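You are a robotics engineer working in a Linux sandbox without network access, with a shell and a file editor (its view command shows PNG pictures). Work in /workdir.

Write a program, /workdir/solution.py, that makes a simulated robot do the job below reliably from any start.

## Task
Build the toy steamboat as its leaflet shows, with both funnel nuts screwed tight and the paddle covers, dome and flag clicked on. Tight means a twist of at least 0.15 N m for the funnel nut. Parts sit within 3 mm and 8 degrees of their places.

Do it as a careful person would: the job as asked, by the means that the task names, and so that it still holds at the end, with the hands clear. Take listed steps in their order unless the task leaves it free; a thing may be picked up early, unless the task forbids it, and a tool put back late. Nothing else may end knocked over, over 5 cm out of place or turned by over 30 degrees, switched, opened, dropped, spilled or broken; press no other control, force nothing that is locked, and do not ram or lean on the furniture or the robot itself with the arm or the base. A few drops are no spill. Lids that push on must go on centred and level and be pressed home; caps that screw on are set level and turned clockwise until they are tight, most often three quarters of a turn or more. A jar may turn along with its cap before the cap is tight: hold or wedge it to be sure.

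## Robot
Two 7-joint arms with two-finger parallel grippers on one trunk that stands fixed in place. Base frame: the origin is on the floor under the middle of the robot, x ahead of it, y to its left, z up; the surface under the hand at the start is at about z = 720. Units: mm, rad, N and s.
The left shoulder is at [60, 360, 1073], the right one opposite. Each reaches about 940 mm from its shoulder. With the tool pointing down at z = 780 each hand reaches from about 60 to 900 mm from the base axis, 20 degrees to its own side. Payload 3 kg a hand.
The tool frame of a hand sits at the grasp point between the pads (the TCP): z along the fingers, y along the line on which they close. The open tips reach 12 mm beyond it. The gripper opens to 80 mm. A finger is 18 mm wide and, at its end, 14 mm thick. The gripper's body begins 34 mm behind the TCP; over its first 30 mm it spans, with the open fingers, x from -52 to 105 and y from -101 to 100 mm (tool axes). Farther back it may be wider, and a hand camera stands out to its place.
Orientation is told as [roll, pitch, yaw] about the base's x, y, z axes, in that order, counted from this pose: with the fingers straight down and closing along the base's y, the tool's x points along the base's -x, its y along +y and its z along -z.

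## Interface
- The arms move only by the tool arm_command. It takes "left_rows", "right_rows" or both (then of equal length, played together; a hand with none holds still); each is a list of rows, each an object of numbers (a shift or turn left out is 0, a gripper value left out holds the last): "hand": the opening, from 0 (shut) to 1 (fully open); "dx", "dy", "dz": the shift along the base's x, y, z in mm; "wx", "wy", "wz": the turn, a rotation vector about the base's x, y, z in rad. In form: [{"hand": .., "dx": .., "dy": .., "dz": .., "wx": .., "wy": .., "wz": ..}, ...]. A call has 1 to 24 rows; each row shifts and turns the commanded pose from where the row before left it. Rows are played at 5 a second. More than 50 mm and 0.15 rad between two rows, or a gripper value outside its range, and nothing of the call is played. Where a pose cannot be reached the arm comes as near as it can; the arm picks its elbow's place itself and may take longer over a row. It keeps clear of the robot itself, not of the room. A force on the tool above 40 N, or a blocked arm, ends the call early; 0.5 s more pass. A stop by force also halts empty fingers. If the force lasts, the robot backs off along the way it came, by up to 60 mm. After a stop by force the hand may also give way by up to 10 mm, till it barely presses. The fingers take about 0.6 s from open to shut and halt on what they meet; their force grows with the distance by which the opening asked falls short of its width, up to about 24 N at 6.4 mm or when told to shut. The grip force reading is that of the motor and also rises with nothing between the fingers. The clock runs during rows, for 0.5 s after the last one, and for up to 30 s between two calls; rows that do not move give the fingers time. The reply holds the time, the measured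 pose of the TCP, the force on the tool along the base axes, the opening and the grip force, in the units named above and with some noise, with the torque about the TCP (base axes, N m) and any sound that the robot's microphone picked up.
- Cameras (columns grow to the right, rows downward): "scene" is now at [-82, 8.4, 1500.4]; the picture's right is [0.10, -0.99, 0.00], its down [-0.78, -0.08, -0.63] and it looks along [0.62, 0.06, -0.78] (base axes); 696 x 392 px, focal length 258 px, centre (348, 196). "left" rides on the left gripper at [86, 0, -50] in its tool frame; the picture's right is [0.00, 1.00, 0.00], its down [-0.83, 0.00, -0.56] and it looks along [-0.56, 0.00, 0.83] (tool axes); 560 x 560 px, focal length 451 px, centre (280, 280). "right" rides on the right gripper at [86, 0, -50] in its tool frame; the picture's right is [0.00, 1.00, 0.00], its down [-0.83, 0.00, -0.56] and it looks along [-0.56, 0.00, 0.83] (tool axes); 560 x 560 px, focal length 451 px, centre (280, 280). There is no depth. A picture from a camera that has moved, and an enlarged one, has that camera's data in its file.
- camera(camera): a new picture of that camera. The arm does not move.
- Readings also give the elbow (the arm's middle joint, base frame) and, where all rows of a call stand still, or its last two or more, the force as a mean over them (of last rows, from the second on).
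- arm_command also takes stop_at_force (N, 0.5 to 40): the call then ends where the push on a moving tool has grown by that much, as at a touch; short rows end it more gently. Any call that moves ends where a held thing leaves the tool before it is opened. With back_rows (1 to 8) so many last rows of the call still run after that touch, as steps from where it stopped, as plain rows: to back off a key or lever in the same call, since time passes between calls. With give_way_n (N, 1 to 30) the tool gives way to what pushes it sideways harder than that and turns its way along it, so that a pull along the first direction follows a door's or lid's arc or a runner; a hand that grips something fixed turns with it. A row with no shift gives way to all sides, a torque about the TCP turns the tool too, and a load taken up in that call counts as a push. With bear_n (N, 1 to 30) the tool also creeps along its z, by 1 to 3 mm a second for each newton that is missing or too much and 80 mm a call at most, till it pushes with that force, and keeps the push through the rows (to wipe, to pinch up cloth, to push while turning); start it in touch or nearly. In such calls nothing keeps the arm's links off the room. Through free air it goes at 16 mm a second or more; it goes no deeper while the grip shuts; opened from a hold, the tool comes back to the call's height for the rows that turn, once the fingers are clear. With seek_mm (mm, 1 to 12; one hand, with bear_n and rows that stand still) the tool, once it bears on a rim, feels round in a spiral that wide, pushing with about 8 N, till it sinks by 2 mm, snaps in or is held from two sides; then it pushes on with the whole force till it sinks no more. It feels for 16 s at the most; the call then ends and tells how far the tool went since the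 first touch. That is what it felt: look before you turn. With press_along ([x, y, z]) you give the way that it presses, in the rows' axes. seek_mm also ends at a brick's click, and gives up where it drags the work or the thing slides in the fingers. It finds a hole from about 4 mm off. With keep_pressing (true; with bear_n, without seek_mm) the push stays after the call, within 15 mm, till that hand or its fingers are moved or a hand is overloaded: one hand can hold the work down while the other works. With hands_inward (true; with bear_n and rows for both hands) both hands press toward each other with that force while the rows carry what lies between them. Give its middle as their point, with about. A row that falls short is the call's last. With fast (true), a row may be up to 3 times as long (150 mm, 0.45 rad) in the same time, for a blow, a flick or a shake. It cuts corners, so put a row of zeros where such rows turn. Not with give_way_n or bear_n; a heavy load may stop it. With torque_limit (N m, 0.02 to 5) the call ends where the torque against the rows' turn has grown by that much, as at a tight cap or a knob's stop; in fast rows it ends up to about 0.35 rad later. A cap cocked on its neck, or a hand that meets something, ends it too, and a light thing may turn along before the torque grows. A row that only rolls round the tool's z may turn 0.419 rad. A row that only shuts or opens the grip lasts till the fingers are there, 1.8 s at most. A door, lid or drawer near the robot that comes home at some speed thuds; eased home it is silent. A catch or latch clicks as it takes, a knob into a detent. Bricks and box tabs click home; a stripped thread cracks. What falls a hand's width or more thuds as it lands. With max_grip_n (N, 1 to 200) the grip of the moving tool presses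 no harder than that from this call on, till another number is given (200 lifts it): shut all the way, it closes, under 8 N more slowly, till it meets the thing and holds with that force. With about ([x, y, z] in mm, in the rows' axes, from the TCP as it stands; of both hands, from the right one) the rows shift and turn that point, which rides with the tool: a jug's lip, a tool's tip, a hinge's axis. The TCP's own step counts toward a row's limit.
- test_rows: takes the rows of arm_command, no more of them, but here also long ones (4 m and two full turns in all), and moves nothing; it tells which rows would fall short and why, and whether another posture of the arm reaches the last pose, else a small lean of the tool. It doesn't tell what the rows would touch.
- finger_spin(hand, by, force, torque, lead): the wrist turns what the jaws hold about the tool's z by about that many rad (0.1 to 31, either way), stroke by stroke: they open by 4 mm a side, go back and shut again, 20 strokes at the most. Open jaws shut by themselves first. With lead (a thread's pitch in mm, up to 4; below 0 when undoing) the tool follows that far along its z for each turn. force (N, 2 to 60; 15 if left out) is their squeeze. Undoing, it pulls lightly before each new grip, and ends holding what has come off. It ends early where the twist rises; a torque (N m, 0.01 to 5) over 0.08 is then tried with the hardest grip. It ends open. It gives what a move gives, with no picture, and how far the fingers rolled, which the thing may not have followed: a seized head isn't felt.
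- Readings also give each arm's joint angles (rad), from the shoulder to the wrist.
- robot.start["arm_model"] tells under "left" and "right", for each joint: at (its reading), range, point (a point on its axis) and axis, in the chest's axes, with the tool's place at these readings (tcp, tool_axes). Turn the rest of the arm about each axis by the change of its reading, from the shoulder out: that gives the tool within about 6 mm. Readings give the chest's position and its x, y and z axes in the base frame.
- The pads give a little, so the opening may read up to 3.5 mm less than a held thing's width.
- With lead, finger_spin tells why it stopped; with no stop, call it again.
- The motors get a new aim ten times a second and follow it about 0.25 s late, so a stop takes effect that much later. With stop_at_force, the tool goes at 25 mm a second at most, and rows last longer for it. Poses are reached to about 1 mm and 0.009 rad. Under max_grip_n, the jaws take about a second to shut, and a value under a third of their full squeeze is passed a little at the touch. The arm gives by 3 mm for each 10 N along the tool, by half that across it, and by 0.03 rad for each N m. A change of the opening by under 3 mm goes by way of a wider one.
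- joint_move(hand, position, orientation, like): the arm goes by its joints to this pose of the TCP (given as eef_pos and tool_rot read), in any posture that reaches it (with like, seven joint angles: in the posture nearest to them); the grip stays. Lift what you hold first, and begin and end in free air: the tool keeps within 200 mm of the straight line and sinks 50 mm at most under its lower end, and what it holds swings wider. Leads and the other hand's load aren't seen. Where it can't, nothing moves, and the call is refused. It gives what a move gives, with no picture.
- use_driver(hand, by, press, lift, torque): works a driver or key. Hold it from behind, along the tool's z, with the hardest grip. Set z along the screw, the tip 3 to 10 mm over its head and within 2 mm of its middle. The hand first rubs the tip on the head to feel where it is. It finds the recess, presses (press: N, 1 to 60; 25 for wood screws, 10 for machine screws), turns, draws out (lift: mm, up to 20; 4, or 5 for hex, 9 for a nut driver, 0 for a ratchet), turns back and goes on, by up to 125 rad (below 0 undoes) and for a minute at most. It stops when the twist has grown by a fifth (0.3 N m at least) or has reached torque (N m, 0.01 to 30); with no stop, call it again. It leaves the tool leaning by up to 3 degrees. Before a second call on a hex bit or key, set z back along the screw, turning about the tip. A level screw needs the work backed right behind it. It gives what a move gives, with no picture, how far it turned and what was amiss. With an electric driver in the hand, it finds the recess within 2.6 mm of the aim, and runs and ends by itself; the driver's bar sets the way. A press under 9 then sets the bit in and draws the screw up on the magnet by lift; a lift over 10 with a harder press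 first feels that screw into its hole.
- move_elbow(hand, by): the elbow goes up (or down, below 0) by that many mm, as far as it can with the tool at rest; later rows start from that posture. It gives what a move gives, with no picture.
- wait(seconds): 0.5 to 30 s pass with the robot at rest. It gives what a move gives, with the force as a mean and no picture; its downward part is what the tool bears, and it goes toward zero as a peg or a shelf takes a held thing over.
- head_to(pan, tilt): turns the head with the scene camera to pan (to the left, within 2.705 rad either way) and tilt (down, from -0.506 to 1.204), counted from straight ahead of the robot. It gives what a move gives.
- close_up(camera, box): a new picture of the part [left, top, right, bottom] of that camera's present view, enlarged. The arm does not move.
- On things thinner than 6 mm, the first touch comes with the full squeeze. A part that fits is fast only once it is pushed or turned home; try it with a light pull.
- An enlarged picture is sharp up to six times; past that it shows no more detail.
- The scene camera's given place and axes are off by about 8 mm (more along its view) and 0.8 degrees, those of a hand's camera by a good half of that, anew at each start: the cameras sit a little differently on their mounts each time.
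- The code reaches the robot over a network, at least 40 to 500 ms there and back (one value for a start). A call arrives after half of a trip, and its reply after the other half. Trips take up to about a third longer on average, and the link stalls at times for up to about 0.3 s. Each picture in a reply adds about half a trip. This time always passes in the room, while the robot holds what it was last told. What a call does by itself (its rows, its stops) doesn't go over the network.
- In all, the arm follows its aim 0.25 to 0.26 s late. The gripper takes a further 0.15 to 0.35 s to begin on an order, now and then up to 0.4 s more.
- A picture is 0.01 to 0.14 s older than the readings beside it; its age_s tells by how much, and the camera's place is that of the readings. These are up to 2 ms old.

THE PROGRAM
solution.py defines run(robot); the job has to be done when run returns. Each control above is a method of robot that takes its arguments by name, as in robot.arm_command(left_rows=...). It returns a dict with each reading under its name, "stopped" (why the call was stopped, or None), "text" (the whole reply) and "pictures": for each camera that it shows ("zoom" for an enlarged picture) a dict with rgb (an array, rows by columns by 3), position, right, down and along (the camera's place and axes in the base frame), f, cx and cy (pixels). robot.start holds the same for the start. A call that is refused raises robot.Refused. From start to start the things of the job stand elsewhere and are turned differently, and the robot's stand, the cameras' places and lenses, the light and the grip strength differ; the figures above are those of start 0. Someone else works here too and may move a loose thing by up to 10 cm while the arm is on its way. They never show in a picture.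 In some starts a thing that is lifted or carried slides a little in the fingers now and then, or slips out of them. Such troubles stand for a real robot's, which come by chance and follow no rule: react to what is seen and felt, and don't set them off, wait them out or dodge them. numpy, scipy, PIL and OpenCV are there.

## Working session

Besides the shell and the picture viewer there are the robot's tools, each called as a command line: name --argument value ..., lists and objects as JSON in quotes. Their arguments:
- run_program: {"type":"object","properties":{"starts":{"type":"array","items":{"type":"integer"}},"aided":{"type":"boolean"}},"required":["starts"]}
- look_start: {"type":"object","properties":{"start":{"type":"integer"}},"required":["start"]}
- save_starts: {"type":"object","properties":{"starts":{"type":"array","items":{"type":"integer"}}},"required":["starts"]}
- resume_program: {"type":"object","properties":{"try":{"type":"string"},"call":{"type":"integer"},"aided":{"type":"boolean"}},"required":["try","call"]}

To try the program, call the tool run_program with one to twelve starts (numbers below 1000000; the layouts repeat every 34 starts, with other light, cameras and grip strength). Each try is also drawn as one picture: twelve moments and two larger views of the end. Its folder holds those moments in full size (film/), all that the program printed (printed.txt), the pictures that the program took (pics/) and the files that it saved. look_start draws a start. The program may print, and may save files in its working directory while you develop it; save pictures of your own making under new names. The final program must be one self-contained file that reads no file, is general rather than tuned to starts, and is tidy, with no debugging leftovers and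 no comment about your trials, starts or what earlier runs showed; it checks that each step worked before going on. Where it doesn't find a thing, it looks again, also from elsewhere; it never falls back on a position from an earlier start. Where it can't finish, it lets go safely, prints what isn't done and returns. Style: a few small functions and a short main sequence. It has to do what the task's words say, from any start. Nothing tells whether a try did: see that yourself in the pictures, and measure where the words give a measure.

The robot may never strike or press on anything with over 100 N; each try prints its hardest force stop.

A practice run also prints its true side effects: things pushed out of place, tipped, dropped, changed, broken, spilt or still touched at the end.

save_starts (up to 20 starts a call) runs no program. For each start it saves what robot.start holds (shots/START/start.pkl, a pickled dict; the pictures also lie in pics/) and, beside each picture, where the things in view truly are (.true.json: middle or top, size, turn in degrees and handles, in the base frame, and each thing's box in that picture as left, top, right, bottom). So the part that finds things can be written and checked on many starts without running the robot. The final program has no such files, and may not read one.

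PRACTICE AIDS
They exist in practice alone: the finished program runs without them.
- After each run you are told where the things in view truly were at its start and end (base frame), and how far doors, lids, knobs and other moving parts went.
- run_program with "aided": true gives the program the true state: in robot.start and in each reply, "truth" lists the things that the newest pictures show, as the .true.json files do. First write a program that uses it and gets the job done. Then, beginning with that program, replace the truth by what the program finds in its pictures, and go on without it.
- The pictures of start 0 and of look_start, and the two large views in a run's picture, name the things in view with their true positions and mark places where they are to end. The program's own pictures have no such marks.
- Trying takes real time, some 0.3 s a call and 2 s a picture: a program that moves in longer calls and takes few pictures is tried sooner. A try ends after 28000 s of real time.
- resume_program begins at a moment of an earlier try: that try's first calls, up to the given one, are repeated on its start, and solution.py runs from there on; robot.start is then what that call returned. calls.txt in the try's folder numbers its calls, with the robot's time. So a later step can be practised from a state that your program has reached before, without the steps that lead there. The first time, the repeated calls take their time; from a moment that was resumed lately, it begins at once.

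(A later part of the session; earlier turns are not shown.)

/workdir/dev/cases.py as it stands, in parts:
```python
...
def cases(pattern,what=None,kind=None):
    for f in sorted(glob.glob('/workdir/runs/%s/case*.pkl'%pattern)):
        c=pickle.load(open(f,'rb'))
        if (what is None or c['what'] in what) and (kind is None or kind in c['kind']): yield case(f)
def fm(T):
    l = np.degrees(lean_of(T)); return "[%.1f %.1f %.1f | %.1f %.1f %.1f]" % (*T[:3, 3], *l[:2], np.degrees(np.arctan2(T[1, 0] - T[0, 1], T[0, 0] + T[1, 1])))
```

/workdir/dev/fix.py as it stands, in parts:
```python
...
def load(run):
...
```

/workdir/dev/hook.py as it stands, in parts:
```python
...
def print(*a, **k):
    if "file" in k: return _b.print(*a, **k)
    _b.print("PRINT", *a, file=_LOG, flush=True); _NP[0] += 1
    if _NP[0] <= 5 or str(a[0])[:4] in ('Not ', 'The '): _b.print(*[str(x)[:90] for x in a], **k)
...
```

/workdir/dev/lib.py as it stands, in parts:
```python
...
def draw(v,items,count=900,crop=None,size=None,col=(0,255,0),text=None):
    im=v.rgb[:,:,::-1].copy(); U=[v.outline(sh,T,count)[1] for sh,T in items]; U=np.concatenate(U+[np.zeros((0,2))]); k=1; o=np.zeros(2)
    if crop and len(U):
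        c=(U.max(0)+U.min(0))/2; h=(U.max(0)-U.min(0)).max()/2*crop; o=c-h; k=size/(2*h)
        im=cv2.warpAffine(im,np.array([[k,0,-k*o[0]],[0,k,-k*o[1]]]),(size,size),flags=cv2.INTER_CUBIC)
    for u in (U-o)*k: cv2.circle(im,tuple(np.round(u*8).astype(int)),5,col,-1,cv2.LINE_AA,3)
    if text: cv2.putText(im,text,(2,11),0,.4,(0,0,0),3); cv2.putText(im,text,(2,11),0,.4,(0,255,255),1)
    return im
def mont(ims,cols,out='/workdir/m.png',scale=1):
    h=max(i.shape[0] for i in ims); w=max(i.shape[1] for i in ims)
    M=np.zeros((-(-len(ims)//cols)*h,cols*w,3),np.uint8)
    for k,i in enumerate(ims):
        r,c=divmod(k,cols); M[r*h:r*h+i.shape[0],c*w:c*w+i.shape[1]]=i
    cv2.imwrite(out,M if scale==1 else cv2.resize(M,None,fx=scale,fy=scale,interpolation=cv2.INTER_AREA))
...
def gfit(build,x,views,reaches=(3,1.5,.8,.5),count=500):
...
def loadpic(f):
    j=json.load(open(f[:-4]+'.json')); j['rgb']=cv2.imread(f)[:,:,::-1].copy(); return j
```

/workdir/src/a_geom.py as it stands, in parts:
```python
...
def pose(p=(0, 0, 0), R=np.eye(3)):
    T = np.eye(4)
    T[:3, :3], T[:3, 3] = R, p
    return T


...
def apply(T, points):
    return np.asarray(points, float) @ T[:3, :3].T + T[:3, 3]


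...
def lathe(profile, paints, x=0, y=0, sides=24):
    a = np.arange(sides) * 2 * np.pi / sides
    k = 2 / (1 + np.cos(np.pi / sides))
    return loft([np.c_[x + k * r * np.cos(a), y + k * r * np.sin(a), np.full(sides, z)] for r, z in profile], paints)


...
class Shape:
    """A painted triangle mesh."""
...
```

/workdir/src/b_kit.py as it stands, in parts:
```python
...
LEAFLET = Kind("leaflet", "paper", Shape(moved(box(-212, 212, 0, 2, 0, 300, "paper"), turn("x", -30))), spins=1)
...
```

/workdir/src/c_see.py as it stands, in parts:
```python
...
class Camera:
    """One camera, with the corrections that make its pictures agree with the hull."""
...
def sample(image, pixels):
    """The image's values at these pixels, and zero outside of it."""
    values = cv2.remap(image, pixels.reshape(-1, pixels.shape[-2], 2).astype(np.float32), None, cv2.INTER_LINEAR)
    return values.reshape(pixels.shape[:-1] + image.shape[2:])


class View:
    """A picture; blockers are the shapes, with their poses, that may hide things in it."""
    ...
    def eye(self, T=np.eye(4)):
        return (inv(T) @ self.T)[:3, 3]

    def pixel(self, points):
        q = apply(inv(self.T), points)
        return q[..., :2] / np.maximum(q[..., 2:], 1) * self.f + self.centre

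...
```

View /workdir/m.png

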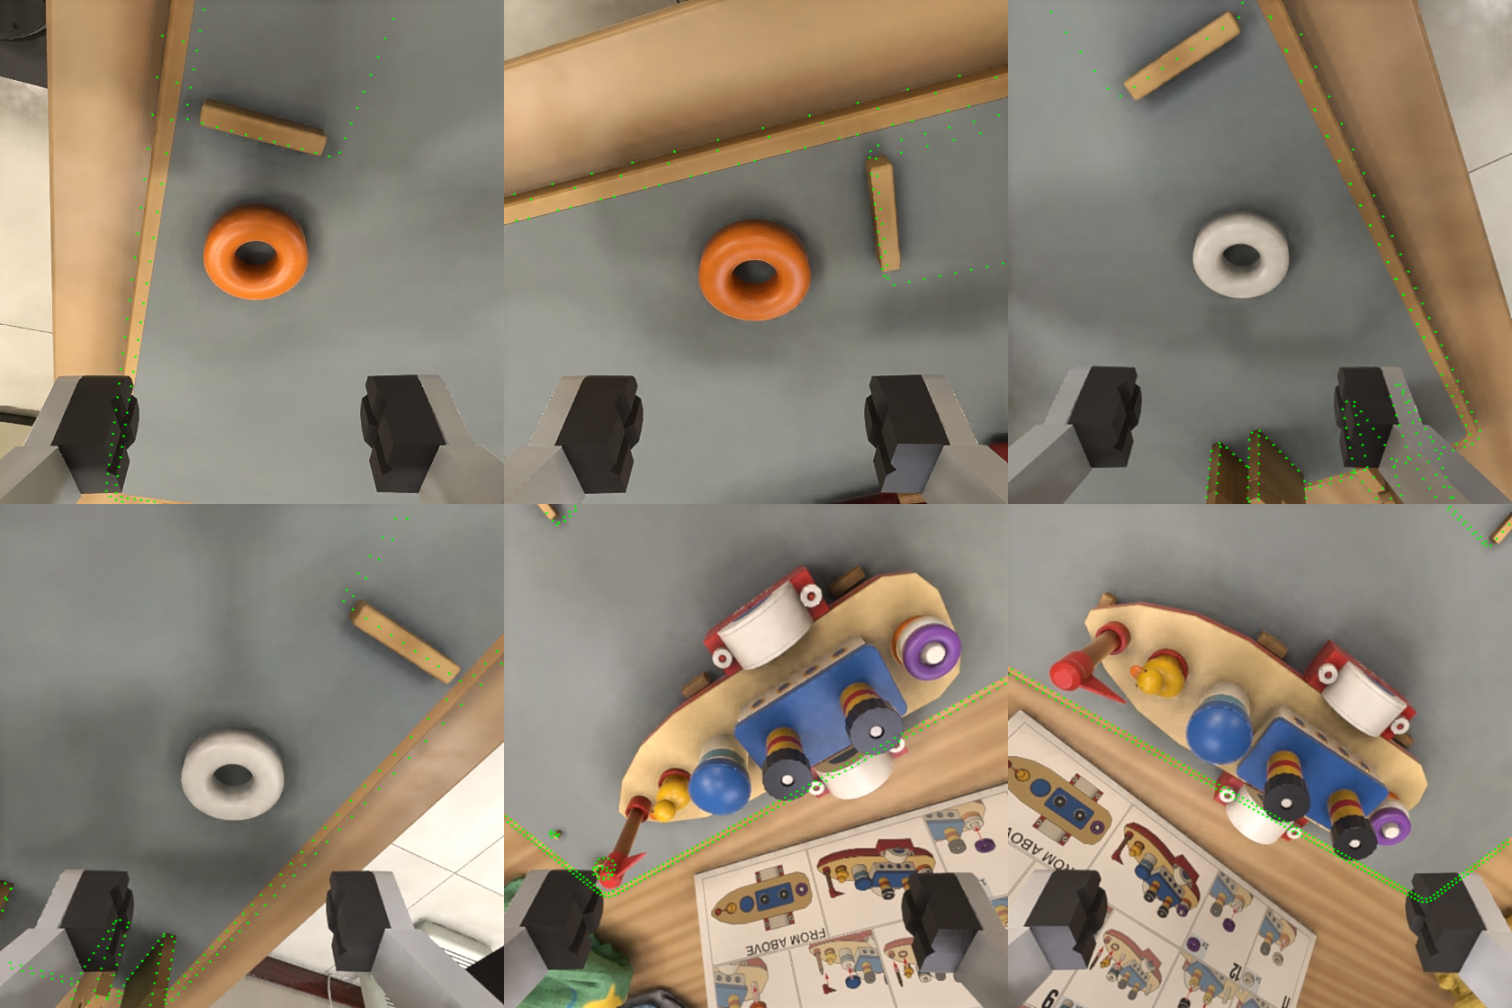

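```bash
cd /workdir && cat > /tmp/f.py <<'E'
exec(open('/workdir/dev/cases.py').read())
C=[c for c in cases('017*',('locate',),'cover') if c['out'] is not None][:12]
for c in C:
    v=c['views'][0]; T=c['out']; s=np.sign(v.eye(T)[1])
    x,z=np.meshgrid(np.arange(-25,25,.25),np.arange(-3,22,.25)); P=np.stack([x,x*0+15.5*s,z],-1)
    rgb=sample(v.rgb,v.pixel(apply(T,P))).astype(float); m=rgb[...,2]>rgb[...,0]*1.35+5
    if m.any(): print(c['run'],x[m].min(),x[m].max(),z[m].min(),z[m].max(),m.sum()/16,[round(np.ptp(x[m&(abs(z-h)<.1)]),1) if (m&(abs(z-h)<.1)).any() else 0 for h in (4,6,8,10,12)],rgb[m].mean(0).round())
E
OMP_NUM_THREADS=1 python /tmp/f.py
```

```text
017_start0 -14.25 15.5 2.5 13.5 247.1875 [np.float64(29.5), np.float64(27.5), np.float64(25.0), np.float64(21.0), np.float64(14.2)] [33. 48. 62.]
017_start0 -15.75 15.25 2.5 13.75 265.6875 [np.float64(30.5), np.float64(28.5), np.float64(25.8), np.float64(21.8), np.float64(15.8)] [31. 47. 66.]
017_start14 -15.75 14.75 2.5 13.25 250.75 [np.float64(30.2), np.float64(27.8), np.float64(24.5), np.float64(20.2), np.float64(12.5)] [21. 31. 42.]
017_start14 -13.5 15.75 2.25 13.25 239.6875 [np.float64(29.0), np.float64(27.2), np.float64(24.2), np.float64(20.0), np.float64(13.0)] [28. 40. 55.]
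```

```bash
cd /workdir && cat > /tmp/f.py <<'E'
exec(open('/workdir/dev/cases.py').read())
C=[c for c in cases('017*',('locate',),'dome') if c['out'] is not None]
def b(x): return Shape(lathe([(0,0),(x[0],0),(x[0],x[1])]+[(x[2]*np.cos(a),x[1]+x[3]*np.sin(a)) for a in np.linspace(0,np.pi/2,7)],'blue',sides=32))
ims=[]
for c in C:
    T=pose(c['out'][:3,3]); x,q=gfit(lambda x:(b(x),pose(x[4:])),[21,10,20,8,*T[:3,3]],c['views'],(2,1,.6,.4)); print(x,q)
    if len(ims)<4: ims+=[draw(v,[(b(x),pose(x[4:]))],120,1.3,300) for v in c['views']]
for s in (0,3,4,6,14,19):
    st=pickle.load(open('/workdir/runs/017_start%d/state00.pkl'%s,'rb')); cam=Camera(None,'scene',None); cam.frame,cam.mount,cam.lens,cam.tint,cam.offset=st['head']
    v=View(cam,loadpic(sorted(glob.glob('/workdir/runs/017_start%d/pics/00[1-9]_zoom.png'%s))[1])); print(s,fm(st['leaflet']))
    if s in(0,4,6,19): ims.append(draw(v,[(LEAFLET.shape,st['leaflet'])],300,1.5,300))
mont(ims,4)
E
OMP_NUM_THREADS=1 python /tmp/f.py
```

```text
[  21.97    9.4    22.02    3.14  280.06 -203.04  -36.45] 0.7588571504774145
[  21.88    9.73   21.93    2.39  236.79 -171.82  -36.44] 0.717516915202625
[  21.98    9.6    22.03    2.71  271.33 -145.03  -36.96] 0.7216209126382589
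[ 21.87   7.98  21.87   5.7  288.73 -66.7  -35.45] 0.7396348169359745
[ 22.01   9.42  22.07   2.69 288.4  -66.42 -37.04] 0.6959510120356149
[  21.99    7.85   22.04    3.89  299.2  -108.39  -34.36] 0.7061364816032749
0 [-13.8 143.7 -43.8 | 0.0 0.1 -0.5]
3 [16.5 175.7 -44.0 | 0.0 -0.0 -12.7]
4 [104.7 143.2 -44.0 | 0.0 -0.0 1.6]
6 [-88.1 149.3 -43.9 | 0.0 0.1 -2.2]
14 [-23.6 142.6 -44.0 | 0.0 -0.0 2.8]
19 [104.6 180.4 -43.8 | 0.0 -0.2 11.4]
```

View /workdir/m.png

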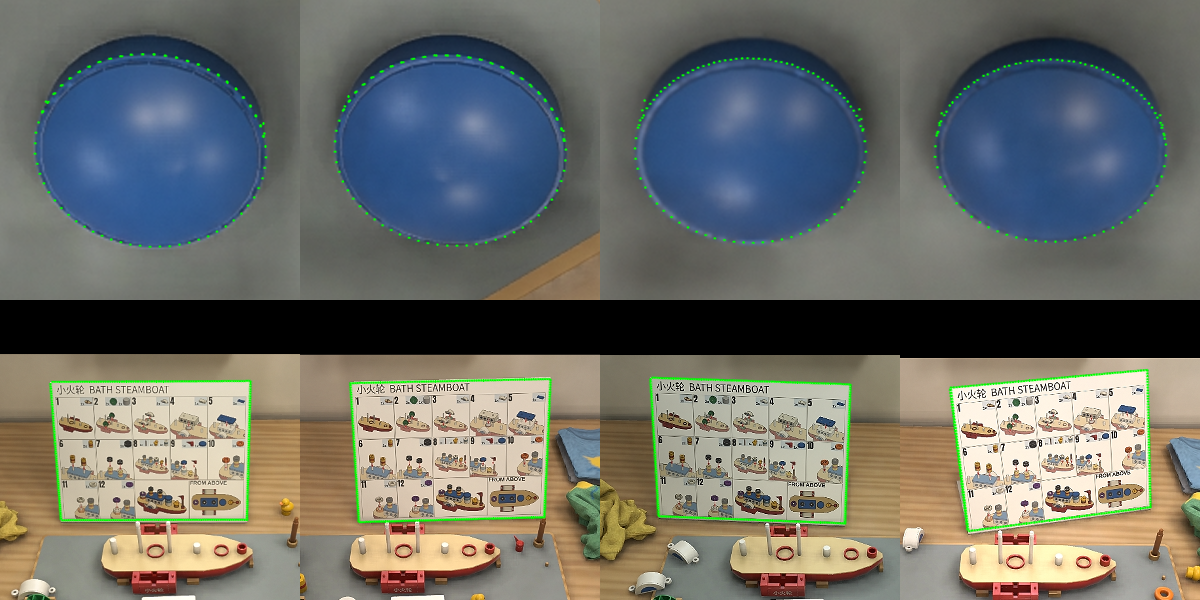

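```bash
cd /workdir && for s in 0 3 4; do awk '/^== seat/{seat=$4" "$5} / stop=12 *$/ && !/part/ {if(!(seat in d)){d[seat]=1; match($0,/ o[0-9.]+/); printf "%s %s; ", seat, substr($0,RSTART+2,RLENGTH-2)}}' runs/017_start$s/log.txt; echo; done; cat > /tmp/f.py <<'E'
exec(open('/workdir/dev/cases.py').read())
def b(x): return Shape(lathe([(0,0),(22,0),(22,x[0])]+[(x[1]*np.cos(a),x[0]+x[2]*np.sin(a)) for a in np.linspace(0,np.pi/2,7)],'blue',sides=32))
ims=[]
for c in cases('017*',None,'dome'):
    if c['what']=='locate': continue
    T=c['end'] if c['what']=='inspect' else c['hand']@inv(c['out'])
    x,q=gfit(lambda x:(b(x),pose(x[3:])@T),[8,21,10,0,0,0],c['views'],(1.5,1,.6,.4)); print(c['what'],x,q)
    if len(ims)<8: ims+=[draw(v,[(b(x),pose(x[3:])@T)],120,1.3,300) for v in c['views']]
mont(ims[:8],4)
E
OMP_NUM_THREADS=1 python /tmp/f.py
```

```text
ballast after 26.9; paddle wheel 15.5; paddle cover 30.4; cabin after 51.9; roof after 55.4; funnel after 23.0; funnel nut 28.9; wheelhouse after 36.8; mast after 11.2; dome after 42.7; flag after 15.3; orange lifebuoy 33.2; white lifebuoy 33.3; purple lifebuoy 33.7; 
ballast after 26.7; paddle wheel 15.3; paddle cover 30.5; cabin after 51.4; roof after 55.3; funnel after 22.5; funnel nut 29.2; wheelhouse after 37.0; duck after 24.5; mast after 11.1; dome after 43.0; flag after 15.6; orange lifebuoy 33.7; white lifebuoy 33.9; purple lifebuoy 33.7; 
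ballast after 26.7; paddle wheel 15.1; paddle cover 30.6; cabin after 51.6; roof after 55.0; funnel after 22.9; funnel nut 28.5; wheelhouse after 36.5; duck after 24.0; mast after 11.3; dome after 42.0; flag after 14.8; orange lifebuoy 34.1; white lifebuoy 33.7; purple lifebuoy 32.7; 
grasp [ 8.04 20.92  8.11 -0.25 -0.05  0.87] 0.6009273778963972
inspect [ 7.83 21.85  2.32 -0.35 -0.22  0.73] 0.684116368718109
grasp [ 8.86 21.95  5.41 -1.22  0.38  0.15] 0.5412082474341763
inspect [ 7.64 22.01  2.77 -0.79 -0.35  0.85] 0.6523366431937652
inspect [ 6.   21.82  5.86 -0.53 -1.27  2.42] 0.6555420351612334
grasp [ 8.86 21.52  9.35 -2.45  0.19 -1.51] 0.5457312951592104
inspect [ 7.8  20.5   8.47  0.72  0.01  0.91] 0.627820534292742
inspect [ 6.02 21.82  5.68  0.78 -0.67  2.73] 0.6793754947025634
grasp [ 8.79 21.93  8.42 -1.51  0.39 -0.29] 0.5786332766192783
inspect [ 7.52 22.    3.4   1.5  -0.89  1.27] 0.6824864167466455
```

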